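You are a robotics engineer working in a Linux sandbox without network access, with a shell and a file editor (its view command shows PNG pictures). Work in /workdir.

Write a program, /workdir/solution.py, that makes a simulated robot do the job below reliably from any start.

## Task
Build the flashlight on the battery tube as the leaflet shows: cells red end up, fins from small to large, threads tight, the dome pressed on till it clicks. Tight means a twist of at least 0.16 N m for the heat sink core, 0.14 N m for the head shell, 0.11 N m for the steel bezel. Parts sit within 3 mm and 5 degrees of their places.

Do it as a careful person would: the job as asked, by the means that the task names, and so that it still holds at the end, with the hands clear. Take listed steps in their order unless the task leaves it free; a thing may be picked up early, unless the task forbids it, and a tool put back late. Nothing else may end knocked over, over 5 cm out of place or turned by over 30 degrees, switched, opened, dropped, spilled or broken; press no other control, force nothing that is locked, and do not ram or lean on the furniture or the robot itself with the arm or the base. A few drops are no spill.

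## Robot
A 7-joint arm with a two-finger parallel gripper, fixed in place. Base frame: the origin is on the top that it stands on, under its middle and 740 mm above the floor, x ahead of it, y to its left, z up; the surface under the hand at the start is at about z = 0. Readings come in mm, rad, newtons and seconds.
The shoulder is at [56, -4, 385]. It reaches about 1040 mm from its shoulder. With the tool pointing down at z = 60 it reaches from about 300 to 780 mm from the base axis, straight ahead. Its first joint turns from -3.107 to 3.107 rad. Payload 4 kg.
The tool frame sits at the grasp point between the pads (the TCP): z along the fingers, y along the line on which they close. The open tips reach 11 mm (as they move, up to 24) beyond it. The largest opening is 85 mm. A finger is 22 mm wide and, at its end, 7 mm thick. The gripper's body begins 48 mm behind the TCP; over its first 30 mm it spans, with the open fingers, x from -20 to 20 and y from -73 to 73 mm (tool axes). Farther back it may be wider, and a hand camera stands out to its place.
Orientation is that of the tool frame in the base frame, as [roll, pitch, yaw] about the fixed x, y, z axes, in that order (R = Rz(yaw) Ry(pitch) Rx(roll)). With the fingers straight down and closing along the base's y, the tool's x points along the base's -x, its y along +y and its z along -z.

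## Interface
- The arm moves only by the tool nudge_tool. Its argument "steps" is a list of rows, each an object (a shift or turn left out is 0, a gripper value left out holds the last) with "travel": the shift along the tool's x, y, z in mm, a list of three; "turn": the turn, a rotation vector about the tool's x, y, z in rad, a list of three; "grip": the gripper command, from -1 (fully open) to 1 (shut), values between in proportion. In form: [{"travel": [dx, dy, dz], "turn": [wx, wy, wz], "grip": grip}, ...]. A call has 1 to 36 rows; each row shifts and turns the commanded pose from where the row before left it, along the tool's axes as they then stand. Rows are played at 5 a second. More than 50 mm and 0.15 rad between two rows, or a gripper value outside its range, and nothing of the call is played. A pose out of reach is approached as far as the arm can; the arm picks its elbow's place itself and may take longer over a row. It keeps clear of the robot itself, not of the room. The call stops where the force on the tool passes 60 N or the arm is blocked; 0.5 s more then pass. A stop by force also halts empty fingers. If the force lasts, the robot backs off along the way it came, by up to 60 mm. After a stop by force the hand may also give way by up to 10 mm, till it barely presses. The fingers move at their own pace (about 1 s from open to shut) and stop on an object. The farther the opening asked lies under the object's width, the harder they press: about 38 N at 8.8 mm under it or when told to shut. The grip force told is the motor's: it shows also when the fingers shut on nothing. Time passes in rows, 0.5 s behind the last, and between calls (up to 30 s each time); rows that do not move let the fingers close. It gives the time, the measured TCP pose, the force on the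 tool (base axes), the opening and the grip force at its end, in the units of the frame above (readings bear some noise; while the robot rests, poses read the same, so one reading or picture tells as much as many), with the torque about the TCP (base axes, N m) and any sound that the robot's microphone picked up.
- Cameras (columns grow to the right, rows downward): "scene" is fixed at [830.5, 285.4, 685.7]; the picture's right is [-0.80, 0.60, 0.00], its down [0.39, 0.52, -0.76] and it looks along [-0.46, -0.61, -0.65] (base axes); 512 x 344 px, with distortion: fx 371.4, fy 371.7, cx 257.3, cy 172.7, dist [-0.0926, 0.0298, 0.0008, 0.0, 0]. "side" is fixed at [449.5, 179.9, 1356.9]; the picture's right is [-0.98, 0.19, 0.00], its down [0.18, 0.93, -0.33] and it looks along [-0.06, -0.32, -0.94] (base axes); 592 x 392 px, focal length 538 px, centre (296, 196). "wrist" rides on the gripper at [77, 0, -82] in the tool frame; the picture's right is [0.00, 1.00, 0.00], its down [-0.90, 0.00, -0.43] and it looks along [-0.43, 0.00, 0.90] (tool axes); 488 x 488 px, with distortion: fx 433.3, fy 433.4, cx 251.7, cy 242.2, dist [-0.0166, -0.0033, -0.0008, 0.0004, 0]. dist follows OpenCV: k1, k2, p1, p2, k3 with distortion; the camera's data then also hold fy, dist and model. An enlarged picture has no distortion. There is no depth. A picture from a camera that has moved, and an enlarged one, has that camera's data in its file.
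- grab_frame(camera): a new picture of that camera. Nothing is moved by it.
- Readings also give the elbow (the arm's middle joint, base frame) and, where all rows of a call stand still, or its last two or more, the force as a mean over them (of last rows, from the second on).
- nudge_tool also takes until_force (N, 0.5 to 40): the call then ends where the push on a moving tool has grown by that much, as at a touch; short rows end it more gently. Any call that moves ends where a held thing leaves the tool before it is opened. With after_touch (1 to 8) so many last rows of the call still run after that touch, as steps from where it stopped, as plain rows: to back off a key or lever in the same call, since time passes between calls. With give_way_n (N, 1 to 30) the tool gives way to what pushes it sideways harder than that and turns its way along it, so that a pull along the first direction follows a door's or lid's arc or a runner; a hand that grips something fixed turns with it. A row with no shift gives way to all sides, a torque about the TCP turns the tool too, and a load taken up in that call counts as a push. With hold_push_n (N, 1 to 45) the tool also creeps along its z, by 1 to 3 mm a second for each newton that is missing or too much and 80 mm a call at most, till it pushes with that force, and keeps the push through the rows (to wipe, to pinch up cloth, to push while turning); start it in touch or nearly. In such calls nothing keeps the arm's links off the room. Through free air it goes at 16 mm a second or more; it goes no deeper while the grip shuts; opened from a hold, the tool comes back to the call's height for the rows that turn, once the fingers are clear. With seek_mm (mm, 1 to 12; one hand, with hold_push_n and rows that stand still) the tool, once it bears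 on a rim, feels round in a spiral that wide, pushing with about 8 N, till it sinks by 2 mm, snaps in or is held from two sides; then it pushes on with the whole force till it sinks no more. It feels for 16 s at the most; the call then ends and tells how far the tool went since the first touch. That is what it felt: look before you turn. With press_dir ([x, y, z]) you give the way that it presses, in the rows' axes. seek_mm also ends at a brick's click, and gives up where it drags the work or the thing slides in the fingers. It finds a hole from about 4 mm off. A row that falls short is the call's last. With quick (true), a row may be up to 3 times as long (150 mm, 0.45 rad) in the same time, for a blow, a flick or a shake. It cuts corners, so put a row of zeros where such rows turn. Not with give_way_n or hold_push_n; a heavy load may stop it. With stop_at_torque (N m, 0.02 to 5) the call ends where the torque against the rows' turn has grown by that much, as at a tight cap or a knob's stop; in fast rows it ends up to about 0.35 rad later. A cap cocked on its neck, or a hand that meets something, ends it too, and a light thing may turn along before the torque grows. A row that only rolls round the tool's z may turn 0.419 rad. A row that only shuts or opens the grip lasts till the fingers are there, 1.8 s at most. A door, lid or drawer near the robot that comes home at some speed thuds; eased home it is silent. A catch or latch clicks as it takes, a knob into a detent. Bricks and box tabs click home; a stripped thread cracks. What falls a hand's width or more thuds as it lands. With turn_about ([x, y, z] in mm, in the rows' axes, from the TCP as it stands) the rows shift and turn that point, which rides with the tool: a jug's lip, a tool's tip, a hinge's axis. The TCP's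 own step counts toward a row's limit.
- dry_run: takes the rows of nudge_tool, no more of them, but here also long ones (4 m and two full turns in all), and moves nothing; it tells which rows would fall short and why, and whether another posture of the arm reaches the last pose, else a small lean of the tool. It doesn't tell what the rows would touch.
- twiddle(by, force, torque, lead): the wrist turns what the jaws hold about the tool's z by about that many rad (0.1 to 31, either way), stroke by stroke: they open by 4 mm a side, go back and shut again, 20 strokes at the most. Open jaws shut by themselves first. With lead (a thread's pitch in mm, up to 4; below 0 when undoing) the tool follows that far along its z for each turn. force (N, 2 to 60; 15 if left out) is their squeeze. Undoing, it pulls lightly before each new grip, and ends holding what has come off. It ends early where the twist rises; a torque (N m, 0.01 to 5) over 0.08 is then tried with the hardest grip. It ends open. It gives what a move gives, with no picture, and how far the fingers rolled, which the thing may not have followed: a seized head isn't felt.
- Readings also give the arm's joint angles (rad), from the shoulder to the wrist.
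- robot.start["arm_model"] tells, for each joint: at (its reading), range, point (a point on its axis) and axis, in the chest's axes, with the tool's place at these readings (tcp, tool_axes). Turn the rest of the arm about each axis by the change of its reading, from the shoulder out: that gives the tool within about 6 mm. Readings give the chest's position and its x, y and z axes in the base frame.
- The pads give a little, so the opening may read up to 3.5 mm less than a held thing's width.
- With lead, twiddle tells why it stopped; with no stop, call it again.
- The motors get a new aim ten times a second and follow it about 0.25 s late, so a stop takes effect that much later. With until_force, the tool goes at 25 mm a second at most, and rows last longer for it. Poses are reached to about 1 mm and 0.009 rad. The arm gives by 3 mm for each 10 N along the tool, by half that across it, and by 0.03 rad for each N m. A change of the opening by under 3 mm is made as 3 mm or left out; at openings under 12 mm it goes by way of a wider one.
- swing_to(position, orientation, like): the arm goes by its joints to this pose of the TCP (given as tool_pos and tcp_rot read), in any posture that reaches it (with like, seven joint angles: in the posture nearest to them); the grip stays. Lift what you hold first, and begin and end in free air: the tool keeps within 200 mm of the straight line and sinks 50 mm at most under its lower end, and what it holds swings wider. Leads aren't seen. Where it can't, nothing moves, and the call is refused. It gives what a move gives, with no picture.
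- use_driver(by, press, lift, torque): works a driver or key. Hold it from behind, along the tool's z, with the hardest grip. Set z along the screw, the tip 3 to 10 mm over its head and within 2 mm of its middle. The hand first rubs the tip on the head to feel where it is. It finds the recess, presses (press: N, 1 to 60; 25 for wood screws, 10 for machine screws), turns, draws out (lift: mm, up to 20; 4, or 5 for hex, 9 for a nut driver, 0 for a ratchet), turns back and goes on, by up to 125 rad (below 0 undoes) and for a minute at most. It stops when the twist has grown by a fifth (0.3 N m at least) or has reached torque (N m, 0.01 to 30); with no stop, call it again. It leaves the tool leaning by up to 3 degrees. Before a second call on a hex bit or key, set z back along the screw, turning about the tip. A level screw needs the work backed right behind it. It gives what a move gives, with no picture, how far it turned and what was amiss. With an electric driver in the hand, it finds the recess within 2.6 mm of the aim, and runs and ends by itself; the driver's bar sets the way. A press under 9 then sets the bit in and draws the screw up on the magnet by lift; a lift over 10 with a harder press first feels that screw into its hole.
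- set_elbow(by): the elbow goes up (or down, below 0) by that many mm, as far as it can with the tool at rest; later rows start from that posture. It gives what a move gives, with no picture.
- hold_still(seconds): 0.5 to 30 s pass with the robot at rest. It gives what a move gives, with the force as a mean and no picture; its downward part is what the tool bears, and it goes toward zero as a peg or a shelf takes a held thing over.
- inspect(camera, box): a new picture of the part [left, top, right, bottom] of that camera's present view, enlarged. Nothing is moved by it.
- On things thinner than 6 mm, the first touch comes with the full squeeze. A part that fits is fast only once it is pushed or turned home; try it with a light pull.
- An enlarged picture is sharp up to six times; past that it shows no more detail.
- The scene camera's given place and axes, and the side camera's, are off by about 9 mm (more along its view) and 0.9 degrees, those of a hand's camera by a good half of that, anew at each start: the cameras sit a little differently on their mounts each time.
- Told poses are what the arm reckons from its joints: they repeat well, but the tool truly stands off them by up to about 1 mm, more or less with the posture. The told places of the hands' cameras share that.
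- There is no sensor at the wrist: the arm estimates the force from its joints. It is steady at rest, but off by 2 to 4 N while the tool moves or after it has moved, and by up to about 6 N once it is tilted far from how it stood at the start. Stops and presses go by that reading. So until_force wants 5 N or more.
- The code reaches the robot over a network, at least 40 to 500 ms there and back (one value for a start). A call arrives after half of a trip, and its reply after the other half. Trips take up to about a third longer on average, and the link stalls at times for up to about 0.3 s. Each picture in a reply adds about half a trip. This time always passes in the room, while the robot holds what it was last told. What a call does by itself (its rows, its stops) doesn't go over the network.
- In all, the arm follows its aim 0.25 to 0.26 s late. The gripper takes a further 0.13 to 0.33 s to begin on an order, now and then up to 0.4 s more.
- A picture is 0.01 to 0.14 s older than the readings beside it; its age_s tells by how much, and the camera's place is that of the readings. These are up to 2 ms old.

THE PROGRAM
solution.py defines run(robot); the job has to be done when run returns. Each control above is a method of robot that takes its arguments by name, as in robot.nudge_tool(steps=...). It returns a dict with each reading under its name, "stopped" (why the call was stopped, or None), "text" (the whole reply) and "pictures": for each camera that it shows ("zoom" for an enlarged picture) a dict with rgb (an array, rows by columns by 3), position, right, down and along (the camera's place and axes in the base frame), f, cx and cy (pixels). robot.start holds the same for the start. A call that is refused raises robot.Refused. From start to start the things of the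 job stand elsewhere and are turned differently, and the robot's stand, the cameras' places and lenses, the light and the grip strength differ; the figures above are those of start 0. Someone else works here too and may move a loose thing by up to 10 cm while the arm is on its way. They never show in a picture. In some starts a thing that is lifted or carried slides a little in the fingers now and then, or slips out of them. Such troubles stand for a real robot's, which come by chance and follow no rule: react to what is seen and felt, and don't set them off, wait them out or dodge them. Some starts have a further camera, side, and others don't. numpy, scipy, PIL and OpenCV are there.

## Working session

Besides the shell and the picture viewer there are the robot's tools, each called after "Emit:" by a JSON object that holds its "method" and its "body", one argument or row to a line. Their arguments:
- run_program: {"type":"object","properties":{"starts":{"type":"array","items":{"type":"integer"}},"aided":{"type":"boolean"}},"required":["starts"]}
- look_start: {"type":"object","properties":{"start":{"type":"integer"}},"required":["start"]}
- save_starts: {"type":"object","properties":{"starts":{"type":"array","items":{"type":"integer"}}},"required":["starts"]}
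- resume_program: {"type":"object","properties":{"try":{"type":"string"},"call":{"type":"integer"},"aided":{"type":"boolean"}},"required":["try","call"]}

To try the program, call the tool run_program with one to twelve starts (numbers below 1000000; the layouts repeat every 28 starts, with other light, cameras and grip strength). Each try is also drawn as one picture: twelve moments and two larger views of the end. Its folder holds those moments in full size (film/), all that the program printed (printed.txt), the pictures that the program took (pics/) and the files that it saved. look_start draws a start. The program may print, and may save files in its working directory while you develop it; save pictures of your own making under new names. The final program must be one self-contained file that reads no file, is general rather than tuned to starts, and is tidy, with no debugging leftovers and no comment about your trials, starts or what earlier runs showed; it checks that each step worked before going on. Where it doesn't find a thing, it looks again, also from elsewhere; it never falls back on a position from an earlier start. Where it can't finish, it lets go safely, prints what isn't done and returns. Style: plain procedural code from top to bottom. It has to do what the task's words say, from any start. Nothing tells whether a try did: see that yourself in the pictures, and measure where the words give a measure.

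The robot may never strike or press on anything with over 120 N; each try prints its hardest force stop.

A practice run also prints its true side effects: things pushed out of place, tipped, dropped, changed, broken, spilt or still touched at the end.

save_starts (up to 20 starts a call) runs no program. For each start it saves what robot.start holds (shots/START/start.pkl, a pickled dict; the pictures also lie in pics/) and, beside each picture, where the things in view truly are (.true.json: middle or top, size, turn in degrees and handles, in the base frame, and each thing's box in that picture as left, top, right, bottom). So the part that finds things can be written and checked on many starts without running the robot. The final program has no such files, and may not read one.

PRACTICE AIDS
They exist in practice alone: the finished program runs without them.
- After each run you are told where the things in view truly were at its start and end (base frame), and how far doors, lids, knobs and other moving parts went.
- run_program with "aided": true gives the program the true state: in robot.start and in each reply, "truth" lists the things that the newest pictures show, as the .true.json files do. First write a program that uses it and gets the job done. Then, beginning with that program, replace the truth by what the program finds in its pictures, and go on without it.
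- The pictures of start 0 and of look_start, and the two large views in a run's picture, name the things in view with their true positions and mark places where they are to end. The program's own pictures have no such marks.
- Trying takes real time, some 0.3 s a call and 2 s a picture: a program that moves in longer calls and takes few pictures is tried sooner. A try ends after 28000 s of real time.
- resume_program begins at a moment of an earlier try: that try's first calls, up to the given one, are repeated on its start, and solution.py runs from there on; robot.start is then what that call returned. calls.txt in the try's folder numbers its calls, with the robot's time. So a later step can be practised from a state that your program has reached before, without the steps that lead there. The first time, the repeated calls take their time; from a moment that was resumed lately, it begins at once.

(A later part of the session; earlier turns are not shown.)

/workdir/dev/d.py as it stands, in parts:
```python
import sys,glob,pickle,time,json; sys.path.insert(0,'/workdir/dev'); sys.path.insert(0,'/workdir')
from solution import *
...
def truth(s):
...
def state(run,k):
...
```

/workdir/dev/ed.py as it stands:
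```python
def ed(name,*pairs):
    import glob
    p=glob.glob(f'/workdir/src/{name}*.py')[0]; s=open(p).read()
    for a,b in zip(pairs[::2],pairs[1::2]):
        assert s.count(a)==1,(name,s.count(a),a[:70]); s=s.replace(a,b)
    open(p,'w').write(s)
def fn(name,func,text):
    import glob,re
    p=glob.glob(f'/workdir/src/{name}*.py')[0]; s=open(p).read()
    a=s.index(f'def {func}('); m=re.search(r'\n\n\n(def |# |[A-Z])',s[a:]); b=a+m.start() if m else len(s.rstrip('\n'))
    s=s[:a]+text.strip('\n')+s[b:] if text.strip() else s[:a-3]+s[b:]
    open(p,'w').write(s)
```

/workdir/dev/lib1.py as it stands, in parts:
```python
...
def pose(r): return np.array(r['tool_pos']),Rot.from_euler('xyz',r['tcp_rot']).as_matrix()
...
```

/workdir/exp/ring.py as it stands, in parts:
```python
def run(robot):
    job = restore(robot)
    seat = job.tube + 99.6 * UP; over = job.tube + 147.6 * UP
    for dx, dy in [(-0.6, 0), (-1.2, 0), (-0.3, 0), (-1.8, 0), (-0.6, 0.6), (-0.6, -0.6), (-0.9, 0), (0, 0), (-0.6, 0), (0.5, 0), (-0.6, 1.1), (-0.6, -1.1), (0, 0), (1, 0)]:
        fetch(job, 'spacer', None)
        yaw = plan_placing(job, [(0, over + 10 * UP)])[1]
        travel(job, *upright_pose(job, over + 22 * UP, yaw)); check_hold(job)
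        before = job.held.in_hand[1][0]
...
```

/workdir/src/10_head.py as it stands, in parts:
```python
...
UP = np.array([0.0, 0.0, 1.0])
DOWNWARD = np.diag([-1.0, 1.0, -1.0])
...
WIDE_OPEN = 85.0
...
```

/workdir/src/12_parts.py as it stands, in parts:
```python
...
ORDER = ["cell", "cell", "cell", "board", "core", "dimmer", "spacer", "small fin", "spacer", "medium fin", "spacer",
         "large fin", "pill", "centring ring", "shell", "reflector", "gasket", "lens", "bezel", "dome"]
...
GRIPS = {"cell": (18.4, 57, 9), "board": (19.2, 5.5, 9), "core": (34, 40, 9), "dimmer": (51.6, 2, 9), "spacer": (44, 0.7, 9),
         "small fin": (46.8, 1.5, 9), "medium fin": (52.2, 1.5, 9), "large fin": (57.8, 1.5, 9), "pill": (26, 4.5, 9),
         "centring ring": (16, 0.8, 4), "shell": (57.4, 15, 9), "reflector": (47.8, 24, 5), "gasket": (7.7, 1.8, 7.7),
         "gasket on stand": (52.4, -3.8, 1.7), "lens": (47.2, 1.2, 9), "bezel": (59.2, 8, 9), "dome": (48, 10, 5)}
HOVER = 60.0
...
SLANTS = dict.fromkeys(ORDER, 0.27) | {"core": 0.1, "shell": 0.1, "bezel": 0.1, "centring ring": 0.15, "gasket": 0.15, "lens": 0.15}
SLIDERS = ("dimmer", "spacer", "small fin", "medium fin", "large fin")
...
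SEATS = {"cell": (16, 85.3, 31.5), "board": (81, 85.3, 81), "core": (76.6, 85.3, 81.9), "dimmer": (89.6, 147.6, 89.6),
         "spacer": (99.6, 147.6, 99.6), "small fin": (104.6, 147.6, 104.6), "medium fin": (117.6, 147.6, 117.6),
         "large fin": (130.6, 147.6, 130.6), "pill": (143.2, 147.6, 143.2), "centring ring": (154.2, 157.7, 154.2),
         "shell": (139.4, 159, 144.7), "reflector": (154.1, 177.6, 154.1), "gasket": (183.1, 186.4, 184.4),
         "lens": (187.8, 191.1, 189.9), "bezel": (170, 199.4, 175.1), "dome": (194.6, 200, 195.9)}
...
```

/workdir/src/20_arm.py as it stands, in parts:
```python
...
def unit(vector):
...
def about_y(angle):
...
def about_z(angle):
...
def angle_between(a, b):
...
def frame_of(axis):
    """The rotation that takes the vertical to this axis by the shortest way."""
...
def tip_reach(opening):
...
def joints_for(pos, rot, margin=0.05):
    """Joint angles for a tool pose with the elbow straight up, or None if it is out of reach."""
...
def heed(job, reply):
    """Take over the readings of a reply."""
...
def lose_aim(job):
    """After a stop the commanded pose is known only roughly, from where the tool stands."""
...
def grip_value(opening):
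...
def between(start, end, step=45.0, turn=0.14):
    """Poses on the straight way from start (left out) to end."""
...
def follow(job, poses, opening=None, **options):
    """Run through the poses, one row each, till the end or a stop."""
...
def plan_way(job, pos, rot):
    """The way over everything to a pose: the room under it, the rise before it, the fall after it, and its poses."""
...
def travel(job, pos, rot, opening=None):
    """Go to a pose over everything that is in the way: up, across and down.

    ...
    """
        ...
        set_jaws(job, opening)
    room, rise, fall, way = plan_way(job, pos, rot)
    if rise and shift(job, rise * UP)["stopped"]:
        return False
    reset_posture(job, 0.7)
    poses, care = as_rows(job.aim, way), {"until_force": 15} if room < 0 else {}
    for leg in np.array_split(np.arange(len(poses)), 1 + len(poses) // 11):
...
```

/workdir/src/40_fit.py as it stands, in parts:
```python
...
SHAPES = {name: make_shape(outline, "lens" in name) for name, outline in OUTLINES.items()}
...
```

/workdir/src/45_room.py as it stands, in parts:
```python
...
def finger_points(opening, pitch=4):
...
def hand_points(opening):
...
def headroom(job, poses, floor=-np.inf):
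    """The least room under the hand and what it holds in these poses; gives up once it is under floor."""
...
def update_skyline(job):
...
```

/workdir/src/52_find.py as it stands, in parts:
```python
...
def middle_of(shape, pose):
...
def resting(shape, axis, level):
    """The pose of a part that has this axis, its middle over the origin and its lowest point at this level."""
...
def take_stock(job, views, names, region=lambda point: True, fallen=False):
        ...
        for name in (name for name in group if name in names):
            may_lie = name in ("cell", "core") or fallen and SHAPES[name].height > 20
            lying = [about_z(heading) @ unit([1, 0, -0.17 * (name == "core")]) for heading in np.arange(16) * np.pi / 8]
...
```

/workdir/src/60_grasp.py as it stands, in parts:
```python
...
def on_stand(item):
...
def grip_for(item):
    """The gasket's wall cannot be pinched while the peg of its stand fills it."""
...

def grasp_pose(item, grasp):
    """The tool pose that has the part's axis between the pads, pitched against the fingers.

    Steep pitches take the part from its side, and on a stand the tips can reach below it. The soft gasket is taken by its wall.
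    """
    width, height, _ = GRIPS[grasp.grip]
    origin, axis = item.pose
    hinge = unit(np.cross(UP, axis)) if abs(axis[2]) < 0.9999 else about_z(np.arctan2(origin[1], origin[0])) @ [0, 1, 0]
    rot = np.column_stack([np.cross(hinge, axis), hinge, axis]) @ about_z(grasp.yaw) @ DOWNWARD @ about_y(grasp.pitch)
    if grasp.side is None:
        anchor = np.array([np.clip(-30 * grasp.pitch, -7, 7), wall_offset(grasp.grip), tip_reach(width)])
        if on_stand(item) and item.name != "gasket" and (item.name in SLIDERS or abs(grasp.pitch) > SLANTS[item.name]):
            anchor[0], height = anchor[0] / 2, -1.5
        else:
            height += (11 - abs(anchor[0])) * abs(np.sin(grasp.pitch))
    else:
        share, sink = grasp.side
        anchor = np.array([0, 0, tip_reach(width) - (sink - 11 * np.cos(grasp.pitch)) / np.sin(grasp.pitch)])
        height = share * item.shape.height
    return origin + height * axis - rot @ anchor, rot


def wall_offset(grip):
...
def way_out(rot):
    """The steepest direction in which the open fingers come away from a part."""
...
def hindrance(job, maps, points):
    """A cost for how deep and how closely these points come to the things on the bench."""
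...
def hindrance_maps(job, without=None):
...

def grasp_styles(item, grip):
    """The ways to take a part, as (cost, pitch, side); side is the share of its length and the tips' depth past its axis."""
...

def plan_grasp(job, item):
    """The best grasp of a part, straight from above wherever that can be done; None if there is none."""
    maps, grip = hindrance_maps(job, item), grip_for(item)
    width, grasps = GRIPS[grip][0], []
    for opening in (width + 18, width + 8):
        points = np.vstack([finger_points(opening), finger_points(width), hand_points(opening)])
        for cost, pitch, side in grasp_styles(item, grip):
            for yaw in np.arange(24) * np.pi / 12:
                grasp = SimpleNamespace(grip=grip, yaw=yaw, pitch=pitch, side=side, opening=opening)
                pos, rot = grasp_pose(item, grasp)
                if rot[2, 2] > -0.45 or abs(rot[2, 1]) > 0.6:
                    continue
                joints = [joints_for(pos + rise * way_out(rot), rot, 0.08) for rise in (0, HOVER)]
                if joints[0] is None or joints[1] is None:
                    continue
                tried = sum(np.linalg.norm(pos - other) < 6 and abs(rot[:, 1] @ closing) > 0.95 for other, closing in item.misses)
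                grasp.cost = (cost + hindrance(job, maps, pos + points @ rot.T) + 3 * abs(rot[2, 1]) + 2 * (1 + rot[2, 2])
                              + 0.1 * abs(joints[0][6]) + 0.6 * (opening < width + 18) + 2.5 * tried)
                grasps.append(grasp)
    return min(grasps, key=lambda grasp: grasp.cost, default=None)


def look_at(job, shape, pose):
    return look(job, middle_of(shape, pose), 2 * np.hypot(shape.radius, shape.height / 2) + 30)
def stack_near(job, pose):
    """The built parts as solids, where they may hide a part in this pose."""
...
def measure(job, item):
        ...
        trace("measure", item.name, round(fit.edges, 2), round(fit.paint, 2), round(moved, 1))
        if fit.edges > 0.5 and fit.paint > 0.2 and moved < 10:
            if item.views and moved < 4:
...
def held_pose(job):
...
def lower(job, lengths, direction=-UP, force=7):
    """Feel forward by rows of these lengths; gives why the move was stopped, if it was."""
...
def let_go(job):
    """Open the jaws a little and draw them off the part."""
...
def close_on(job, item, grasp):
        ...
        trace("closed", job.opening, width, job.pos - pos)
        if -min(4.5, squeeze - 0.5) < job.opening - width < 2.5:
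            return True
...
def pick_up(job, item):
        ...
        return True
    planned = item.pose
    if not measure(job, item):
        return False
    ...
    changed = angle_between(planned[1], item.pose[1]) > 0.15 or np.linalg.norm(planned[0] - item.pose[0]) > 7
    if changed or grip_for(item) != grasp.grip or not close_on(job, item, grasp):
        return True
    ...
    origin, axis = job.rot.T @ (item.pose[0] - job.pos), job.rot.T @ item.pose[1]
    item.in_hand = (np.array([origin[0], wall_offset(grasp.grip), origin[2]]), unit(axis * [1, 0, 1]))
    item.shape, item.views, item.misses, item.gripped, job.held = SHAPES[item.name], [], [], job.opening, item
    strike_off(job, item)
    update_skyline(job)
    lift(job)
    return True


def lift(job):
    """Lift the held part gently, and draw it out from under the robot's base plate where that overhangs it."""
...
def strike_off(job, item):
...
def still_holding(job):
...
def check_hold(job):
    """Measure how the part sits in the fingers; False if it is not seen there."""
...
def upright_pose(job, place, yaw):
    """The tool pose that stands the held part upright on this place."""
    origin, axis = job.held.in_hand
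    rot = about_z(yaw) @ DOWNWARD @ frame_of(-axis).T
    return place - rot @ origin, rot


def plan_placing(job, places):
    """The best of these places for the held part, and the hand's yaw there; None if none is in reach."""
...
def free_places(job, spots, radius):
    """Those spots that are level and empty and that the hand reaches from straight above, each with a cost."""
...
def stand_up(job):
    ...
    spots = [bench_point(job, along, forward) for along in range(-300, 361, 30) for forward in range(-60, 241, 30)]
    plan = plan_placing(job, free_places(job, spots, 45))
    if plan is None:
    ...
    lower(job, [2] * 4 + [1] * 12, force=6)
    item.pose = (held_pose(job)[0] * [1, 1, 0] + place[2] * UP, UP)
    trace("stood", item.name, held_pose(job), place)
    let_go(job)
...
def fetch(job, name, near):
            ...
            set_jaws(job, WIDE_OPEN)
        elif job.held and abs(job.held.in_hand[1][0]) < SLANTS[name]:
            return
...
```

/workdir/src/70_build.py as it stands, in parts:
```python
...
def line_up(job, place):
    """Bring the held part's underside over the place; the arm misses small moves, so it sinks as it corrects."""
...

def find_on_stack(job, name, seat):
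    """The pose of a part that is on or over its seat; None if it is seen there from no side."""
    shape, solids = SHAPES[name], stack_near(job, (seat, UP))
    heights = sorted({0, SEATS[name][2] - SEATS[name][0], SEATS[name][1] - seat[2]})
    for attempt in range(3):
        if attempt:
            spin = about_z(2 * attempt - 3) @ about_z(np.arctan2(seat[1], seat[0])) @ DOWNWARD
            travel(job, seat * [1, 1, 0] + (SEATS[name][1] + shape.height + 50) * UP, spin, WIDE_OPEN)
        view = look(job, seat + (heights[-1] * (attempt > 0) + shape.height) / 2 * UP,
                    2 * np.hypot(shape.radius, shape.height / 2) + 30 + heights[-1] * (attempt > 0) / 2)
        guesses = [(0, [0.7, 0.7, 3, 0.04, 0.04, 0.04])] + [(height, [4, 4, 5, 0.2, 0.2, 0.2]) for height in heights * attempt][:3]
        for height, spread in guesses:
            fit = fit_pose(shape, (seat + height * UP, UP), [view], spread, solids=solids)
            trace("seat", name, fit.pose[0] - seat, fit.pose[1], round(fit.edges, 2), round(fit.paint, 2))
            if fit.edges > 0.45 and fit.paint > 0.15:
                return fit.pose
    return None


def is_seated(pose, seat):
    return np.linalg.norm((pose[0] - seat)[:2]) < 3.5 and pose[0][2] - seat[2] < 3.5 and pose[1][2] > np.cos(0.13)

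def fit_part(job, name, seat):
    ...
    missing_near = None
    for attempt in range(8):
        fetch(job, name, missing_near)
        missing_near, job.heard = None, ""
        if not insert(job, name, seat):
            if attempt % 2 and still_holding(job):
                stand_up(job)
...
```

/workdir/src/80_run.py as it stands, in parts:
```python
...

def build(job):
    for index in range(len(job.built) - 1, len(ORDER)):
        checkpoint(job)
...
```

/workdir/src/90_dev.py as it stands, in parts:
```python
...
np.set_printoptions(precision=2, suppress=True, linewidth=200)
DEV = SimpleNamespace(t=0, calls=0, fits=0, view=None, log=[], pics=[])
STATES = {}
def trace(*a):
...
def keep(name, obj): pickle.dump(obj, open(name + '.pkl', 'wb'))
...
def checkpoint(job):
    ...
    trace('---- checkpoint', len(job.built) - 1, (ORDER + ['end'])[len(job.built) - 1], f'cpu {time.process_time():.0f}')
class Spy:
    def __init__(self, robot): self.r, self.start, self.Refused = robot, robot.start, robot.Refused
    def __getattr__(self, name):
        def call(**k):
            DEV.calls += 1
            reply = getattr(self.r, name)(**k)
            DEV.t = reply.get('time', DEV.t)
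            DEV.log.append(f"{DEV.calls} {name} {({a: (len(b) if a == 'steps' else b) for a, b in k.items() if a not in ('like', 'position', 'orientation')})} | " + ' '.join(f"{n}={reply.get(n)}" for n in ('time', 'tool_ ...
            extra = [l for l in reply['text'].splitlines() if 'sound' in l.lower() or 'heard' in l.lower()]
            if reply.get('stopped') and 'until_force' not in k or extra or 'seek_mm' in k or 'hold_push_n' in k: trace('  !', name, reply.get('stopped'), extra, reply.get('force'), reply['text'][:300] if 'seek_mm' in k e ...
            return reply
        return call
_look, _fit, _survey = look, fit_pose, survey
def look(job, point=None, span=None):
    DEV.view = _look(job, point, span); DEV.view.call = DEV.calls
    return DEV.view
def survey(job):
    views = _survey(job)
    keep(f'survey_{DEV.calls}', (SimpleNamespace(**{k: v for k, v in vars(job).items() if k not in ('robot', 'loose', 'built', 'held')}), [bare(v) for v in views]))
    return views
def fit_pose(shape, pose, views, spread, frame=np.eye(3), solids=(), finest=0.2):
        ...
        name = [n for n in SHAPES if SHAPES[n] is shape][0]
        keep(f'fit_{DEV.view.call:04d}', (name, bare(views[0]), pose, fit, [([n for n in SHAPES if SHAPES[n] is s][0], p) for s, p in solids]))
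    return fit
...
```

```bash
cd /workdir && cat > dev/e1.py <<'E'
import sys; sys.path.insert(0,'/workdir/dev')
from ed import *
ed('12','''"bezel": (59.2, 8, 9), "dome": (48, 10, 5)}''','''"bezel": (59.2, 8, 9), "dome": (48, 10, 5),
         "cell ends": (65, 0, 9), "core ends": (71, 0, 9)}''')
ed('20','''    room, rise, fall, way = plan_way(job, pos, rot)
    if rise''','''    room, rise, fall, way = plan_way(job, pos, rot)
    if room < min(-60, headroom(job, [job.aim]) - 5):
        trace("no way", round(room), pos)
        return False
    if rise''')
fn('60','grasp_pose','''
def grasp_pose(item, grasp):
    """The tool pose that has the part's axis between the pads, pitched against the fingers.

    Steep pitches take the part from its side, and on a stand the tips can reach below it. The soft gasket is taken by its wall.
    """
    width, height, _ = GRIPS[grasp.grip]
    origin, axis = item.pose
    hinge = unit(np.cross(UP, axis)) if abs(axis[2]) < 0.9999 else about_z(np.arctan2(origin[1], origin[0])) @ [0, 1, 0]
    rot = np.column_stack([np.cross(hinge, axis), hinge, axis]) @ about_z(grasp.yaw) @ DOWNWARD @ about_y(grasp.pitch) @ about_z(grasp.roll)
    if grasp.side is None:
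        anchor = np.array([np.clip(-30 * grasp.pitch, -7, 7), wall_offset(grasp.grip), tip_reach(width)])
        if on_stand(item) and item.name != "gasket" and (item.name in SLIDERS or abs(grasp.pitch) > SLANTS[item.name]):
            anchor[0], height = anchor[0] / 2, -1.5
        else:
            height += (11 - abs(anchor[0])) * abs(np.sin(grasp.pitch))
    else:
        share, sink = grasp.side
        anchor = np.array([0, 0, tip_reach(width) - (sink - 11 * np.cos(grasp.pitch)) / np.sin(grasp.pitch)])
        height = share * item.shape.height
    return origin + height * axis - rot @ anchor, rot
''')
fn('60','grasp_styles','''
def grasp_styles(item):
    """The ways to take a part, as (cost, grip, pitch, roll, side); side is the share of its length and the tips' depth past its axis.

    A long part that lies hemmed in can be taken by its ends, if only to lay it down elsewhere.
    """
    grip = grip_for(item)
    styles = [(abs(pitch) * (12 if item.name == "gasket" else 3) + 2 * (abs(pitch) > SLANTS[item.name]), grip, pitch, 0, None)
              for pitch in np.radians([0, 7, -7, 14, -14, 22, -22, 32, -32, 45, -45])]
    if item.shape.height > 20:
        deep = min(GRIPS[grip][0] / 2 - 2.5, 14.5)
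        styles += [(3 * pitch + 2 + 3 * abs(share - 0.6) + 3 * (sink < deep), grip, pitch, 0, (share, sink))
                   for pitch in np.radians([58, 68, 78, 88]) for share in (0.6, 0.45, 0.8, 0.25) for sink in (deep, 2.8)
                   if sink > 11 * np.cos(pitch)]
    if grip + " ends" in GRIPS:
        styles += [(13, grip + " ends", np.pi / 2, roll, (0.5, 4)) for roll in (np.pi / 2, -np.pi / 2)]
    return styles
''')
fn('60','plan_grasp','''
def plan_grasp(job, item):
    """The best grasp of a part, straight from above wherever that can be done; None if there is none."""
    maps, grasps = hindrance_maps(job, item), []
    for cost, grip, pitch, roll, side in grasp_styles(item):
        for play in (18, 8):
            width = GRIPS[grip][0]
            opening = min(width + play, WIDE_OPEN)
            points = np.vstack([finger_points(opening), finger_points(width), hand_points(opening)])
            for yaw in np.arange(24) * np.pi / 12:
                grasp = SimpleNamespace(grip=grip, yaw=yaw, pitch=pitch, roll=roll, side=side, opening=opening)
                pos, rot = grasp_pose(item, grasp)
                if rot[2, 2] > -0.45 or abs(rot[2, 1]) > 0.6:
                    continue
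                joints = [joints_for(pos + rise * way_out(rot), rot, 0.08) for rise in (0, HOVER)]
                if joints[0] is None or joints[1] is None:
                    continue
                tried = sum(np.linalg.norm(pos - other) < 8 and abs(rot[:, 1] @ closing) > 0.95 for other, closing in item.misses)
                grasp.cost = (cost + hindrance(job, maps, pos + points @ rot.T) + 3 * abs(rot[2, 1]) + 2 * (1 + rot[2, 2])
                              + 0.1 * abs(joints[0][6]) + 0.6 * (play < 18) + 2.5 * tried)
                grasps.append(grasp)
    return min(grasps, key=lambda grasp: grasp.cost, default=None)
''')
ed('60','if fit.edges > 0.5 and fit.paint > 0.2 and moved < 10:','if fit.edges > 0.5 and fit.edges + fit.paint > 0.75 and moved < 10:',
'if -min(4.5, squeeze - 0.5) < job.opening - width < 2.5:','if -min(4.5 if grasp.grip == "gasket" else 3, squeeze - 0.5) < job.opening - width < 2.5:',
'''    planned = item.pose
''','''    planned, grip = item.pose, grip_for(item)
''',
'if changed or grip_for(item) != grasp.grip or','if changed or grip_for(item) != grip or',
'''    item.in_hand = (np.array([origin[0], wall_offset(grasp.grip), origin[2]]), unit(axis * [1, 0, 1]))
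''','''    item.in_hand = (origin, axis) if grasp.roll else (np.array([origin[0], wall_offset(grasp.grip), origin[2]]), unit(axis * [1, 0, 1]))
''',
'''    item.shape, item.views, item.misses, item.gripped, job.held = SHAPES[item.name], [], [], job.opening, item
    strike_off(job, item)
    update_skyline(job)
    lift(job)
    return True
''','''    if stack_near(job, item.pose) and lower(job, [1] * 5 + [3] * 5, UP, 6):
        trace("stuck on the stack")
        let_go(job)
        return True
    item.shape, item.views, item.misses, item.gripped, job.held = SHAPES[item.name], [], [], job.opening, item
    strike_off(job, item)
    update_skyline(job)
    lift(job)
    return True
''',
'''    """The tool pose that stands the held part upright on this place."""
    origin, axis = job.held.in_hand
    rot = about_z(yaw) @ DOWNWARD @ frame_of(-axis).T
    return place - rot @ origin, rot
''','''    """The tool pose that stands the held part upright on this place, or lays it there if it is held by its ends."""
    origin, axis = job.held.in_hand
    rot = about_z(yaw) @ DOWNWARD @ (np.eye(3) if abs(axis[1]) > 0.7 else frame_of(-axis).T)
    return resting(job.held.shape, rot @ axis, 0)[0] + place - rot @ origin, rot


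def slant(job):
    """The angle between the held part and the fingers."""
    return angle_between(job.held.in_hand[1], -UP)
''',
'elif job.held and abs(job.held.in_hand[1][0]) < SLANTS[name]:','elif job.held and slant(job) < SLANTS[name]:',
'''    item.pose = (held_pose(job)[0] * [1, 1, 0] + place[2] * UP, UP)
''','''    origin, axis = held_pose(job)
    axis = UP if axis[2] > 0.7 else axis
    item.pose = (origin * [1, 1, 0] + resting(item.shape, axis, place[2])[0] * UP, axis)
''',
'plan = plan_placing(job, free_places(job, spots, 45))','plan = plan_placing(job, free_places(job, spots, 45) or free_places(job, spots, 32))')
import re
for f in ('60_grasp','70_build'):
    p=f'/workdir/src/{f}.py'; s=open(p).read().replace('upright_pose','placing_pose'); open(p,'w').write(s)
fn('70','insert','''
def insert(job, name, seat, attempt):
    """Lower the held part to where it is let go or screwed on; False if it does not get there.

    Each further attempt aims a little to another side. A ring that is well on the core slides home by itself.
    """
    entry, stop = SEATS[name][1], seat[2] + SEATS[name][2] - SEATS[name][0]
    over = seat * [1, 1, 0] + entry * UP
    plan = plan_placing(job, [(0, over + 10 * UP)])
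    if not plan or not travel(job, *placing_pose(job, over + 22 * UP, plan[1])) or not still_holding(job) or not check_hold(job):
        return False
    if slant(job) > 1.3 * SLANTS[name]:
        return False
    follow(job, between(job.aim, placing_pose(job, over + 10 * UP, plan[1]), 10, 0.06))
    line_up(job, over - 0.8 * job.rot[:, 0] * (name == "spacer") + about_z(2.4 * attempt) @ [0.6 * (attempt > 1), 0, 0])
    trace("lined up", name, held_pose(job)[0] - over, held_pose(job)[1])
    depth = held_pose(job)[0][2] - stop + 2
    slide = max(entry - stop - 14, 0)
    first, count = int(min(depth - slide, held_pose(job)[0][2] - entry + 10)), int(np.ceil(slide / 4))
    stopped = lower(job, [1] * first + [slide / max(count, 1)] * count + [1] * int(round(depth - slide - first)), force=6)
    trace("lowered", name, bool(stopped), held_pose(job)[0] - seat, held_pose(job)[0][2] - stop)
    if name in SLIDERS and held_pose(job)[0][2] < entry - 11:
        return True
    if stopped and name not in SLIDERS and still_holding(job) and held_pose(job)[0][2] > stop + 2:
        heed(job, job.robot.nudge_tool(steps=[{}] * 2, hold_push_n=10, seek_mm=3))
        lose_aim(job)
        trace("sought", held_pose(job)[0] - seat, held_pose(job)[0][2] - stop)
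    if still_holding(job) and held_pose(job)[0][2] > stop + 2:
        lower(job, [2] * 4 + [4] * int((entry + 12 - held_pose(job)[0][2]) / 4), UP, 8)
        return False
    return True
''')
fn('70','find_on_stack','''
def find_on_stack(job, name, seat):
    """The pose of a part that is on or over its seat; None if it is seen there from no side."""
    shape, solids, drop = SHAPES[name], stack_near(job, (seat, UP)), SEATS[name][1] - seat[2]
    for attempt in range(3):
        guesses = [(0, [0.7, 0.7, 3, 0.04, 0.04, 0.04])]
        if attempt:
            spin = about_z(2 * attempt - 3) @ about_z(np.arctan2(seat[1], seat[0])) @ DOWNWARD
            travel(job, seat * [1, 1, 0] + (SEATS[name][1] + shape.height + 50) * UP, spin, WIDE_OPEN)
            guesses += [(height, [3, 3, 5, 0.2, 0.2, 0.2]) for height in np.linspace(0, drop, int(drop / 10) + 2)]
        view = look(job, seat + (drop * (attempt > 0) + shape.height) / 2 * UP,
                    2 * np.hypot(shape.radius, shape.height / 2) + 30 + drop * (attempt > 0) / 2)
        fit = max((fit_pose(shape, (seat + height * UP, UP), [view], spread, solids=solids) for height, spread in guesses),
                  key=lambda fit: fit.edges + fit.paint / 4)
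        trace("seat", name, fit.pose[0] - seat, fit.pose[1], round(fit.edges, 2), round(fit.paint, 2))
        if fit.edges > (0.6 if name in SLIDERS else 0.5) - 0.03 * attempt and fit.paint > 0.15:
            return fit.pose
    return None
''')
ed('70','pose[0][2] - seat[2] < 3.5 and','pose[0][2] - seat[2] < 4.2 and','if not insert(job, name, seat):\n            if attempt % 2 and','if not insert(job, name, seat, attempt):\n            if attempt % 3 == 2 and','for attempt in range(8):','for attempt in range(10):')
ed('52','may_lie = name in ("cell", "core") or fallen and SHAPES[name].height > 20','may_lie = name in ("cell", "core") or fallen')
ed('90','''            reply = getattr(self.r, name)(**k)
''','''            reply = self.drop(k) if name == 'nudge_tool' and self.due(k) else getattr(self.r, name)(**k)
            if reply.get('truth'): DEV.truth = reply['truth']
            if 'left the tool' in (reply.get('stopped') or '') and DEV.truth: self.tell()
''','''class Spy:
''','''class Spy:
    def due(self, k):
        job = DEV.job
        if not DEV.rate or not job or not job.held or len(k) > 1 or len(k['steps']) < 3: return False
        if sum(np.linalg.norm(r.get('travel', 0)) for r in k['steps']) < 40 or (len(job.built), 1) in DEV.dropped or job.held.name not in DEV.kinds: return False
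        return DEV.random.random() < DEV.rate
    def drop(self, k):
        job = DEV.job; DEV.dropped.add((len(job.built), 1)); rows = k['steps']; i = DEV.random.integers(0, len(rows) - 1)
        rows[i]['grip'] = grip_value(job.opening + 12)
        self.r.nudge_tool(steps=rows[:i + 4])
        reply = self.r.nudge_tool(steps=[{'grip': 1}])
        return dict(reply, stopped='DEV: the held thing left the tool')
    def tell(self):
        self.r.hold_still(seconds=2)
        p = self.start['pictures']; camera = 'side' if 'side' in p else 'scene'; h, w = p[camera]['rgb'].shape[:2]
        things = self.r.grab_frame(camera=camera)['truth']; things = things['things'] if isinstance(things, dict) else things
        job = DEV.job; known = [middle_of(i.shape, i.pose) for i in job.loose + job.built]
        trace('TRUTH', job.held and job.held.name, 'from', job.held and held_pose(job)[0].round(), [(t['name'], t['centre'], t.get('tilt')) for t in things if t.get('size') and max(t['size']) < 75 and 'stand' not in t['name'] and min(np.linalg.norm(k - t['centre']) for k in known) > 7])
''','DEV = SimpleNamespace(t=0,','DEV = SimpleNamespace(job=None, truth=None, rate=0, kinds=ORDER, dropped=set(), random=None, t=0,',
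'''        keep(f'fit_{DEV.view.call:04d}',''','''        things = DEV.truth['things'] if isinstance(DEV.truth, dict) else DEV.truth
        if things and DEV.job and fit.edges > 0.55:
            m = middle_of(shape, fit.pose); t = min((t for t in things if 'centre' in t and 'size' in t), key=lambda t: np.linalg.norm(m - t['centre']) + abs(max(t['size'][:2]) - 2 * shape.radius))
            open('bias.txt', 'a').write(repr((name, DEV.view.call, bool(DEV.job.held), t['name'], (t['centre'] - m).round(2).tolist(), views[0].tool[1].round(3).tolist(), m.round(1).tolist(), np.round(DEV.job.tube, 2).tolist())) + '\\n')
        keep(f'fit_{DEV.view.call:04d}',''',
'''        build(job)
        checkpoint(job); shift''','''        DEV.job, DEV.random = job, np.random.default_rng(int(abs(job.tube[0] * 1000)))
        build(job)
        checkpoint(job); shift''')
E
dev/py dev/e1.py && echo 'DEV.rate = 0.35' > exp/stress.py && dev/build.sh exp/stress.py && cat > dev/v.py <<'E'
from d import *
job=state('036_start16',2); job.robot=None
it=[i for i in job.loose if i.name=='cell'][0]; it.pose=(np.array([457.12,-208.01,9.35]),unit([0.25,-0.97,0.01])); it.misses=[]
t=time.time(); g=plan_grasp(job,it); print(g,time.time()-t); print(grasp_pose(it,g))
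E
dev/py dev/v.py; cat dev/build.sh
```

```text
1683 solution.py
namespace(grip='cell ends', yaw=np.float64(2.8797932657906435), pitch=1.5707963267948966, roll=-1.5707963267948966, side=(0.5, 4), opening=83, cost=np.float64(13.466625361942313)) 0.346144437789917
(array([ 468.61, -238.47,   22.84]), array([[ 0.94,  0.25, -0.25],
       [ 0.24, -0.97, -0.07],
       [-0.26,  0.01, -0.97]]))
#!/bin/bash
# build.sh [experiment.py [RUN:K ...]]
cd /workdir && cat src/[0-9]*.py > solution.py
if [ -n "$1" ]; then
  exp=$1; shift
  for s in "$@"; do echo "STATES['$s'] = '$(base64 -w0 runs/${s%:*}/state_$(printf %02d ${s#*:}).bin)'" >> solution.py; done
  [ "$exp" != "-" ] && cat $exp >> solution.py
fi
PYTHONDONTWRITEBYTECODE=1 python3 -c "import solution" && wc -l solution.py
```

Emit:
{"method": "run_program", "body": {
  "starts": [0,14,18,21,22,24],
  "aided": true
}}

```text
start 0: the program ran to its end; ended at 614 s after 398 calls; force stops 0; side effects: none; picture: runs/038_start0/film.png
truly, at the start (base frame, mm): yellow cell middle [406.0, -414.0, 38.0], turned -177.0 degrees; yellow cell middle [358.0, -417.0, 38.0], turned -137.0 degrees; yellow cell middle [270.0, -89.0, 33.0], turned -133.0 degrees; driver board middle [635.0, -105.0, 7.0], turned 36.0 degrees; dimmer ring middle [444.0, -323.0, 9.0], turned -33.0 degrees; spacer ring middle [669.0, -257.0, 17.0], turned 179.0 degrees; small copper fin middle [584.0, -337.0, 18.0], turned 179.0 degrees; spacer ring middle [668.0, -339.0, 17.0], turned 179.0 degrees; medium copper fin middle [583.0, -419.0, 18.0], turned 179.0 degrees; spacer ring middle [667.0, -421.0, 17.0], turned 179.0 degrees; large copper fin middle [585.0, -255.0, 18.0], turned 179.0 degrees; led pill middle [367.0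, -155.0, 7.0], turned 94.0 degrees; reflector middle [30.0, -422.0, 22.0], turned 156.0 degrees; glow gasket middle [135.0, -333.0, 15.0], turned -180.0 degrees; domed lens middle [135.0, -251.0, 19.0], turned -180.0 degrees; heat sink core middle [503.0, -205.0, 25.0], turned 106.0 degrees
truly, at the end (base frame, mm): driver board middle [350.0, -274.0, 88.0], turned 44.0 degrees; dimmer ring middle [444.0, -323.0, 9.0], turned -33.0 degrees; spacer ring middle [669.0, -257.0, 17.0], turned 179.0 degrees; small copper fin middle [585.0, -339.0, 18.0], turned 179.0 degrees; spacer ring middle [668.0, -339.0, 17.0], turned 179.0 degrees; medium copper fin middle [583.0, -419.0, 18.0], turned 179.0 degrees; spacer ring middle [667.0, -421.0, 17.0], turned 179.0 degrees; large copper fin middle [585.0, -255.0, 18.0], turned 179.0 degrees; led pill middle [367.0, -155.0, 7.0], turned 94.0 degrees; reflector middle [30.0, -422.0, 22.0], turned 156.0 degrees; glow gasket middle [135.0, -333.0, 15.0], turned -180.0 degrees; domed lens middle [116.0, -248.0, 19.0], turned 152.0 degrees; heat sink core middle [655.0, -32.0, 23.0], turned -11.0 degrees; head shell middle [250.0, -192.0, 22.0], turned -12.0 degrees; steel bezel middle [51.0, -251.0, 21.0], turned -180.0 degrees; diffuser dome middle [-47.0, -454.0, 16.0], turned -85.0 degrees
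[386 614s] FAILED run build(job) ~~~~~^^^^^ File "solution.py", line 1556, in build fit_part(job, name, seat) ~~~~~~~~^^^^^^^^^^^^^^^^^ File "solution.py", line 1505, in fit_part fetch(job, name, missing_near) ~~~~~^^^^^^^^^^^^^^^^^^^^^^^^^ File "solution.py", line 1398, in fetch raise RuntimeError(f"the {name} could not be picked up") RuntimeError: the core could not be picked up

start 14: the program ran to its end; ended at 1538 s after 735 calls; force stops 0; side effects: none; picture: runs/038_start14/film.png
truly, at the start (base frame, mm): yellow cell middle [433.0, -271.0, 33.0], turned 2.0 degrees; yellow cell middle [403.0, -330.0, 38.0], turned -143.0 degrees; yellow cell middle [348.0, -248.0, 33.0], turned 25.0 degrees; driver board middle [367.0, -89.0, 7.0], turned -137.0 degrees; dimmer ring middle [551.0, -258.0, 11.0], turned -172.0 degrees; spacer ring middle [706.0, -154.0, 17.0], turned -172.0 degrees; small copper fin middle [634.0, -246.0, 18.0], turned -172.0 degrees; spacer ring middle [717.0, -235.0, 17.0], turned -172.0 degrees; medium copper fin middle [645.0, -328.0, 18.0], turned -172.0 degrees; spacer ring middle [729.0, -316.0, 17.0], turned -172.0 degrees; large copper fin middle [622.0, -165.0, 18.0], turned -172.0 degrees; led pill middle [352.0, -11.0, 7.0], turned -2.0 degrees; reflector middle [-42.0, -231.0, 16.0], turned 125.0 degrees; glow gasket middle [185.0, -233.0, 15.0], turned -180.0 degrees; domed lens middle [185.0, -151.0, 19.0], turned -180.0 degrees; heat sink core middle [562.0, -339.0, 42.0], turned -172.0 degrees
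truly, at the end (base frame, mm): driver board middle [400.0, -174.0, 88.0], turned -110.0 degrees; dimmer ring middle [551.0, -258.0, 11.0], turned -172.0 degrees; spacer ring middle [706.0, -154.0, 17.0], turned -172.0 degrees; small copper fin middle [634.0, -246.0, 18.0], turned -172.0 degrees; spacer ring middle [717.0, -235.0, 17.0], turned -172.0 degrees; medium copper fin middle [645.0, -328.0, 18.0], turned -172.0 degrees; spacer ring middle [729.0, -316.0, 17.0], turned -172.0 degrees; large copper fin middle [622.0, -165.0, 18.0], turned -172.0 degrees; led pill middle [352.0, -11.0, 7.0], turned -2.0 degrees; centring ring middle [269.0, -233.0, 17.0], turned -180.0 degrees; reflector middle [-42.0, -231.0, 16.0], turned 125.0 degrees; glow gasket middle [185.0, -233.0, 15.0], turned -180.0 degrees; domed lens middle [185.0, -151.0, 19.0], turned -180.0 degrees; heat sink core middle [562.0, -339.0, 42.0], turned -172.0 degrees; head shell middle [242.0, 19.0, 19.0], turned 27.0 degrees; steel bezel middle [152.0, -333.0, 21.0], turned -16.0 degrees
[723 1537s] FAILED un build(job) ~~~~~^^^^^ File "solution.py", line 1556, in build fit_part(job, name, seat) ~~~~~~~~^^^^^^^^^^^^^^^^^ File "solution.py", line 1505, in fit_part fetch(job, name, missing_near) ~~~~~^^^^^^^^^^^^^^^^^^^^^^^^^ File "solution.py", line 1398, in fetch raise RuntimeError(f"the {name} could not be picked up") RuntimeError: the board could not be picked up

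start 18: the program ran to its end; ended at 1474 s after 628 calls; force stops 0; side effects: none; picture: runs/038_start18/film.png
truly, at the start (base frame, mm): yellow cell middle [337.0, -455.0, 38.0], turned 163.0 degrees; yellow cell middle [219.0, -234.0, 33.0], turned 8.0 degrees; yellow cell middle [224.0, -322.0, 33.0], turned -142.0 degrees; driver board middle [438.0, -301.0, 13.0], turned 38.0 degrees; dimmer ring middle [644.0, -185.0, 5.0], turned -102.0 degrees; spacer ring middle [594.0, -274.0, 17.0], turned -179.0 degrees; small copper fin middle [512.0, -358.0, 18.0], turned -179.0 degrees; spacer ring middle [596.0, -356.0, 17.0], turned -179.0 degrees; medium copper fin middle [513.0, -440.0, 18.0], turned -179.0 degrees; spacer ring middle [597.0, -438.0, 17.0], turned -179.0 degrees; large copper fin middle [510.0, -276.0, 18.0], turned -179.0 degrees; led pill middle [178.0, -245.0, 11.0], turned 65.0 degrees; centring ring middle [111.0, -312.0, 17.0], turned 167.0 degrees; reflector middle [12.0, -485.0, 16.0], turned -13.0 degrees; glow gasket middle [29.0, -293.0, 15.0], turned 167.0 degrees; domed lens middle [48.0, -213.0, 19.0], turned 167.0 degrees
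truly, at the end (base frame, mm): yellow cell middle [306.0, -262.0, 49.0], turned 148.0 degrees; yellow cell middle [121.0, -90.0, 9.0], turned -46.0 degrees; yellow cell middle [306.0, -284.0, 49.0], turned -110.0 degrees; driver board middle [438.0, -301.0, 13.0], turned 38.0 degrees; dimmer ring middle [644.0, -185.0, 5.0], turned -102.0 degrees; spacer ring middle [594.0, -274.0, 17.0], turned -179.0 degrees; small copper fin middle [512.0, -358.0, 18.0], turned -179.0 degrees; spacer ring middle [596.0, -356.0, 17.0], turned -179.0 degrees; medium copper fin middle [513.0, -440.0, 18.0], turned -179.0 degrees; spacer ring middle [597.0, -438.0, 17.0], turned -179.0 degrees; large copper fin middle [510.0, -276.0, 18.0], turned -179.0 degrees; led pill middle [178.0, -245.0, 11.0], turned 65.0 degrees; centring ring middle [111.0, -312.0, 17.0], turned 167.0 degrees; reflector middle [12.0, -485.0, 16.0], turned -13.0 degrees; glow gasket middle [29.0, -293.0, 15.0], turned 167.0 degrees; domed lens middle [48.0, -213.0, 19.0], turned 167.0 degrees
[621 1473s] FAILED run build(job) ~~~~~^^^^^ File "solution.py", line 1556, in build fit_part(job, name, seat) ~~~~~~~~^^^^^^^^^^^^^^^^^ File "solution.py", line 1505, in fit_part fetch(job, name, missing_near) ~~~~~^^^^^^^^^^^^^^^^^^^^^^^^^ File "solution.py", line 1398, in fetch raise RuntimeError(f"the {name} could not be picked up") RuntimeError: the cell could not be picked up

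start 21: the program ran to its end; ended at 611 s after 299 calls; force stops 0; side effects: pk cell5 tipped; pk cell5 was pushed out of place; picture: runs/038_start21/film.png
truly, at the start (base frame, mm): yellow cell middle [447.0, -402.0, 38.0], turned 175.0 degrees; yellow cell middle [399.0, -398.0, 38.0], turned -145.0 degrees; yellow cell middle [410.0, -457.0, 33.0], turned -77.0 degrees; driver board middle [469.0, -280.0, 11.0], turned 35.0 degrees; dimmer ring middle [824.0, -357.0, 5.0], turned 164.0 degrees; spacer ring middle [699.0, -251.0, 17.0], turned -180.0 degrees; small copper fin middle [615.0, -333.0, 18.0], turned -180.0 degrees; spacer ring middle [699.0, -333.0, 17.0], turned -180.0 degrees; medium copper fin middle [615.0, -415.0, 18.0], turned -180.0 degrees; spacer ring middle [699.0, -415.0, 17.0], turned -180.0 degrees; large copper fin middle [615.0, -251.0, 18.0], turned -180.0 degrees; led pill middle [538.0, -89.0, 7.0], turned 172.0 degrees; centring ring middle [269.0, -333.0, 17.0], turned -180.0 degrees; reflector middle [285.0, -235.0, 22.0], turned -79.0 degrees; glow gasket middle [185.0, -333.0, 15.0], turned -180.0 degrees; domed lens middle [185.0, -251.0, 19.0], turned -180.0 degrees
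truly, at the end (base frame, mm): yellow cell middle [406.0, -284.0, 49.0], turned 167.0 degrees; yellow cell middle [459.0, -304.0, 16.0], turned -32.0 degrees; yellow cell middle [406.0, -264.0, 49.0], turned -64.0 degrees; driver board middle [470.0, -279.0, 12.0], turned 33.0 degrees; dimmer ring middle [824.0, -357.0, 5.0], turned 164.0 degrees; spacer ring middle [699.0, -251.0, 17.0], turned -180.0 degrees; small copper fin middle [615.0, -333.0, 18.0], turned -180.0 degrees; spacer ring middle [701.0, -332.0, 17.0], turned -179.0 degrees; medium copper fin middle [615.0, -415.0, 18.0], turned -180.0 degrees; spacer ring middle [699.0, -417.0, 17.0], turned -180.0 degrees; large copper fin middle [615.0, -251.0, 18.0], turned -180.0 degrees; led pill middle [538.0, -89.0, 7.0], turned 172.0 degrees; centring ring middle [269.0, -333.0, 17.0], turned -180.0 degrees; reflector middle [285.0, -235.0, 22.0], turned -79.0 degrees; glow gasket middle [185.0, -333.0, 15.0], turned -180.0 degrees; domed lens middle [185.0, -251.0, 19.0], turned -180.0 degrees
[288 610s] FAILED run build(job) ~~~~~^^^^^ File "solution.py", line 1556, in build fit_part(job, name, seat) ~~~~~~~~^^^^^^^^^^^^^^^^^ File "solution.py", line 1505, in fit_part fetch(job, name, missing_near) ~~~~~^^^^^^^^^^^^^^^^^^^^^^^^^ File "solution.py", line 1398, in fetch raise RuntimeError(f"the {name} could not be picked up") RuntimeError: the cell could not be picked up

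start 22: the program ran to its end; ended at 1777 s after 987 calls; force stops 0; side effects: none; picture: runs/038_start22/film.png
truly, at the start (base frame, mm): yellow cell middle [398.0, -348.0, 38.0], turned 180.0 degrees; yellow cell middle [308.0, -298.0, 33.0], turned 74.0 degrees; yellow cell middle [38.0, -460.0, 33.0], turned 140.0 degrees; driver board middle [419.0, -211.0, 14.0], turned -167.0 degrees; dimmer ring middle [632.0, -43.0, 5.0], turned -159.0 degrees; spacer ring middle [649.0, -201.0, 17.0], turned 180.0 degrees; small copper fin middle [565.0, -283.0, 18.0], turned 180.0 degrees; spacer ring middle [649.0, -283.0, 17.0], turned 180.0 degrees; medium copper fin middle [565.0, -365.0, 18.0], turned 180.0 degrees; spacer ring middle [649.0, -365.0, 17.0], turned 180.0 degrees; large copper fin middle [565.0, -201.0, 18.0], turned 180.0 degrees; led pill middle [312.0, -121.0, 7.0], turned 173.0 degrees; reflector middle [-78.0, -263.0, 16.0], turned -103.0 degrees; glow gasket middle [135.0, -283.0, 15.0], turned 180.0 degrees; domed lens middle [135.0, -201.0, 19.0], turned 180.0 degrees; heat sink core middle [469.0, -303.0, 29.0], turned -172.0 degrees
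truly, at the end (base frame, mm): dimmer ring middle [350.0, -223.0, 95.0], turned -130.0 degrees; small copper fin middle [350.0, -223.0, 109.0], turned -3.0 degrees; medium copper fin middle [350.0, -223.0, 122.0], turned -173.0 degrees; large copper fin middle [350.0, -223.0, 135.0], turned 151.0 degrees; reflector middle [350.0, -224.0, 170.0], turned -26.0 degrees; glow gasket middle [351.0, -224.0, 188.0], turned 44.0 degrees; heat sink core middle [350.0, -223.0, 112.0], turned -152.0 degrees; head shell middle [350.0, -223.0, 159.0], turned -152.0 degrees; steel bezel middle [329.0, -19.0, 15.0], turned 166.0 degrees; diffuser dome middle [104.0, -363.0, 22.0], turned 54.0 degrees; parts board middle [568.0, -285.0, 8.0], turned 180.0 degrees; battery tube middle [350.0, -223.0, 47.0], turned -179.0 degrees; dust cap middle [793.0, -175.0, 12.0], turned 180.0 degrees; three-cell stand middle [350.0, -348.0, 11.0], turned -180.0 degrees; thumb nut middle [831.0, -175.0, 13.0], turned 180.0 degrees; teal cell middle [846.0, -250.0, 38.0], turned 120.0 degrees
[951 1777s] FAILED run build(job) ~~~~~^^^^^ File "solution.py", line 1556, in build fit_part(job, name, seat) ~~~~~~~~^^^^^^^^^^^^^^^^^ File "solution.py", line 1505, in fit_part fetch(job, name, missing_near) ~~~~~^^^^^^^^^^^^^^^^^^^^^^^^^ File "solution.py", line 1398, in fetch raise RuntimeError(f"the {name} could not be picked up") RuntimeError: the lens could not be picked up

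start 24: the program ran to its end; ended at 471 s after 295 calls; force stops 0; side effects: none; picture: runs/038_start24/film.png
truly, at the start (base frame, mm): yellow cell middle [408.0, -336.0, 33.0], turned 118.0 degrees; yellow cell middle [327.0, -346.0, 33.0], turned -129.0 degrees; yellow cell middle [284.0, -316.0, 33.0], turned -167.0 degrees; driver board middle [642.0, -154.0, 7.0], turned -173.0 degrees; dimmer ring middle [744.0, -406.0, 5.0], turned -71.0 degrees; spacer ring middle [653.0, -248.0, 17.0], turned 180.0 degrees; small copper fin middle [569.0, -329.0, 18.0], turned 180.0 degrees; spacer ring middle [653.0, -330.0, 17.0], turned 180.0 degrees; medium copper fin middle [568.0, -411.0, 18.0], turned 180.0 degrees; spacer ring middle [652.0, -412.0, 17.0], turned 180.0 degrees; large copper fin middle [569.0, -247.0, 18.0], turned 180.0 degrees; led pill middle [428.0, -166.0, 7.0], turned 29.0 degrees; centring ring middle [173.0, -260.0, 17.0], turned -162.0 degrees; reflector middle [298.0, -139.0, 16.0], turned -7.0 degrees; glow gasket middle [94.0, -287.0, 15.0], turned -162.0 degrees; domed lens middle [68.0, -209.0, 19.0], turned -162.0 degrees
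truly, at the end (base frame, mm): yellow cell middle [356.0, -263.0, 49.0], turned 114.0 degrees; yellow cell middle [339.0, -273.0, 49.0], turned -112.0 degrees; yellow cell middle [356.0, -284.0, 49.0], turned -168.0 degrees; driver board middle [642.0, -154.0, 7.0], turned -173.0 degrees; dimmer ring middle [744.0, -406.0, 5.0], turned -71.0 degrees; spacer ring middle [653.0, -248.0, 17.0], turned 180.0 degrees; small copper fin middle [569.0, -329.0, 18.0], turned 180.0 degrees; spacer ring middle [653.0, -330.0, 17.0], turned 180.0 degrees; medium copper fin middle [568.0, -411.0, 18.0], turned 180.0 degrees; spacer ring middle [652.0, -412.0, 17.0], turned 180.0 degrees; large copper fin middle [569.0, -247.0, 18.0], turned 180.0 degrees; led pill middle [428.0, -166.0, 7.0], turned 29.0 degrees; centring ring middle [173.0, -260.0, 17.0], turned -162.0 degrees; reflector middle [298.0, -139.0, 16.0], turned -7.0 degrees; glow gasket middle [94.0, -287.0, 15.0], turned -162.0 degrees; domed lens middle [68.0, -209.0, 19.0], turned -162.0 degrees
[292 471s] FAILED run build(job) ~~~~~^^^^^ File "solution.py", line 1556, in build fit_part(job, name, seat) ~~~~~~~~^^^^^^^^^^^^^^^^^ File "solution.py", line 1505, in fit_part fetch(job, name, missing_near) ~~~~~^^^^^^^^^^^^^^^^^^^^^^^^^ File "solution.py", line 1398, in fetch raise RuntimeError(f"the {name} could not be picked up") RuntimeError: the cell could not be picked up
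```

```bash
cd /workdir; grep -h TRUTH runs/038_start*/trace.txt | sed 's/\.0\b//g; s/yellow //g' | cut -c1-230 | head -50
```

```text
[92 144s] TRUTH cell from [ 406. -414. 117.] [('cell', [311, -349, 13], 98)]
[150 235s] TRUTH cell from [ 320. -317. 157.] [('cell', [162, -254, 15], 90), ('domed lens', [116, -248, 19], 21)]
[227 369s] TRUTH board from [ 634. -105. 50.] [('driver board', [557, -291, 21], 27), ('domed lens', [116, -248, 19], 21)]
[261 423s] TRUTH core from [ 472. -220. 35.] [('domed lens', [116, -248, 19], 21), ('heat sink core', [655, -32, 23], 100)]
[94 173s] TRUTH cell from [ 403. -330. 6.] [('cell', [403, -329, 38], 0)]
[129 238s] TRUTH cell from [ 433. -270. -0.] [('cell', [433, -271, 33], 0)]
[164 302s] TRUTH cell from [ 433. -271. 0.] [('cell', [388, -232, 9], 90)]
[226 422s] TRUTH board from [367. -89. 110.] [('driver board', [400, -174, 88], 0)]
[93 181s] TRUTH cell from [ 338. -455. 6.] [('cell', [337, -454, 38], 0)]
[107 212s] TRUTH cell from [ 219. -234. -0.] [('cell', [218, -234, 33], 0)]
[156 307s] TRUTH cell from [ 219. -234. 0.] [('cell', [121, -90, 9], 90)]
[98 197s] TRUTH cell from [ 398. -399. 6.] [('cell', [400, -398, 38], 0)]
[132 273s] TRUTH cell from [ 399. -399. 115.] [('cell', [459, -304, 16], 78)]
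[251 528s] TRUTH cell from [ 941. -300. 6.] [('cell', [459, -304, 16], 78)]
[278 585s] TRUTH cell from [ 941. -345. 117.] [('cell', [459, -304, 16], 78)]
[113 196s] TRUTH cell from [ 37. -460. 199.] [('cell', [120, -422, 9], 90)]
[153 264s] TRUTH cell from [ 153. -417. 119.] [('cell', [138, -427, 9], 90)]
[259 447s] TRUTH board from [ 418. -211. 8.] [('driver board', [420, -211, 11], 13)]
[314 532s] TRUTH core from [ 306. -100. 124.] [('heat sink core', [219, -161, 25], 94)]
[400 770s] TRUTH dimmer from [631. -43. 50.] [('dimmer ring', [554, -139, 8], 7)]
[453 863s] TRUTH small fin from [ 564. -283. 64.] [('small copper fin', [393, -268, 10], 165)]
[510 958s] TRUTH medium fin from [ 564. -365. 64.] [('medium copper fin', [513, -338, 10], 0)]
[566 1046s] TRUTH large fin from [ 564. -201. 14.] [('large copper fin', [564, -201, 18], 0)]
[622 1140s] TRUTH centring ring from [ 219. -282. 64.] [('centring ring', [351, -289, 3], 0)]
[701 1362s] TRUTH reflector from [ -78. -263. -0.] [('reflector', [-78, -262, 16], 0)]
[756 1454s] TRUTH gasket from [ 114. -284. 13.] [('glow gasket', [116, -284, 16], 14)]
[830 1579s] TRUTH lens from [ 134. -194. 185.] [('domed lens', [150, -376, 11], 180)]
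[88 145s] TRUTH cell from [ 327. -345. -0.] [('cell', [326, -345, 33], 0)]
```

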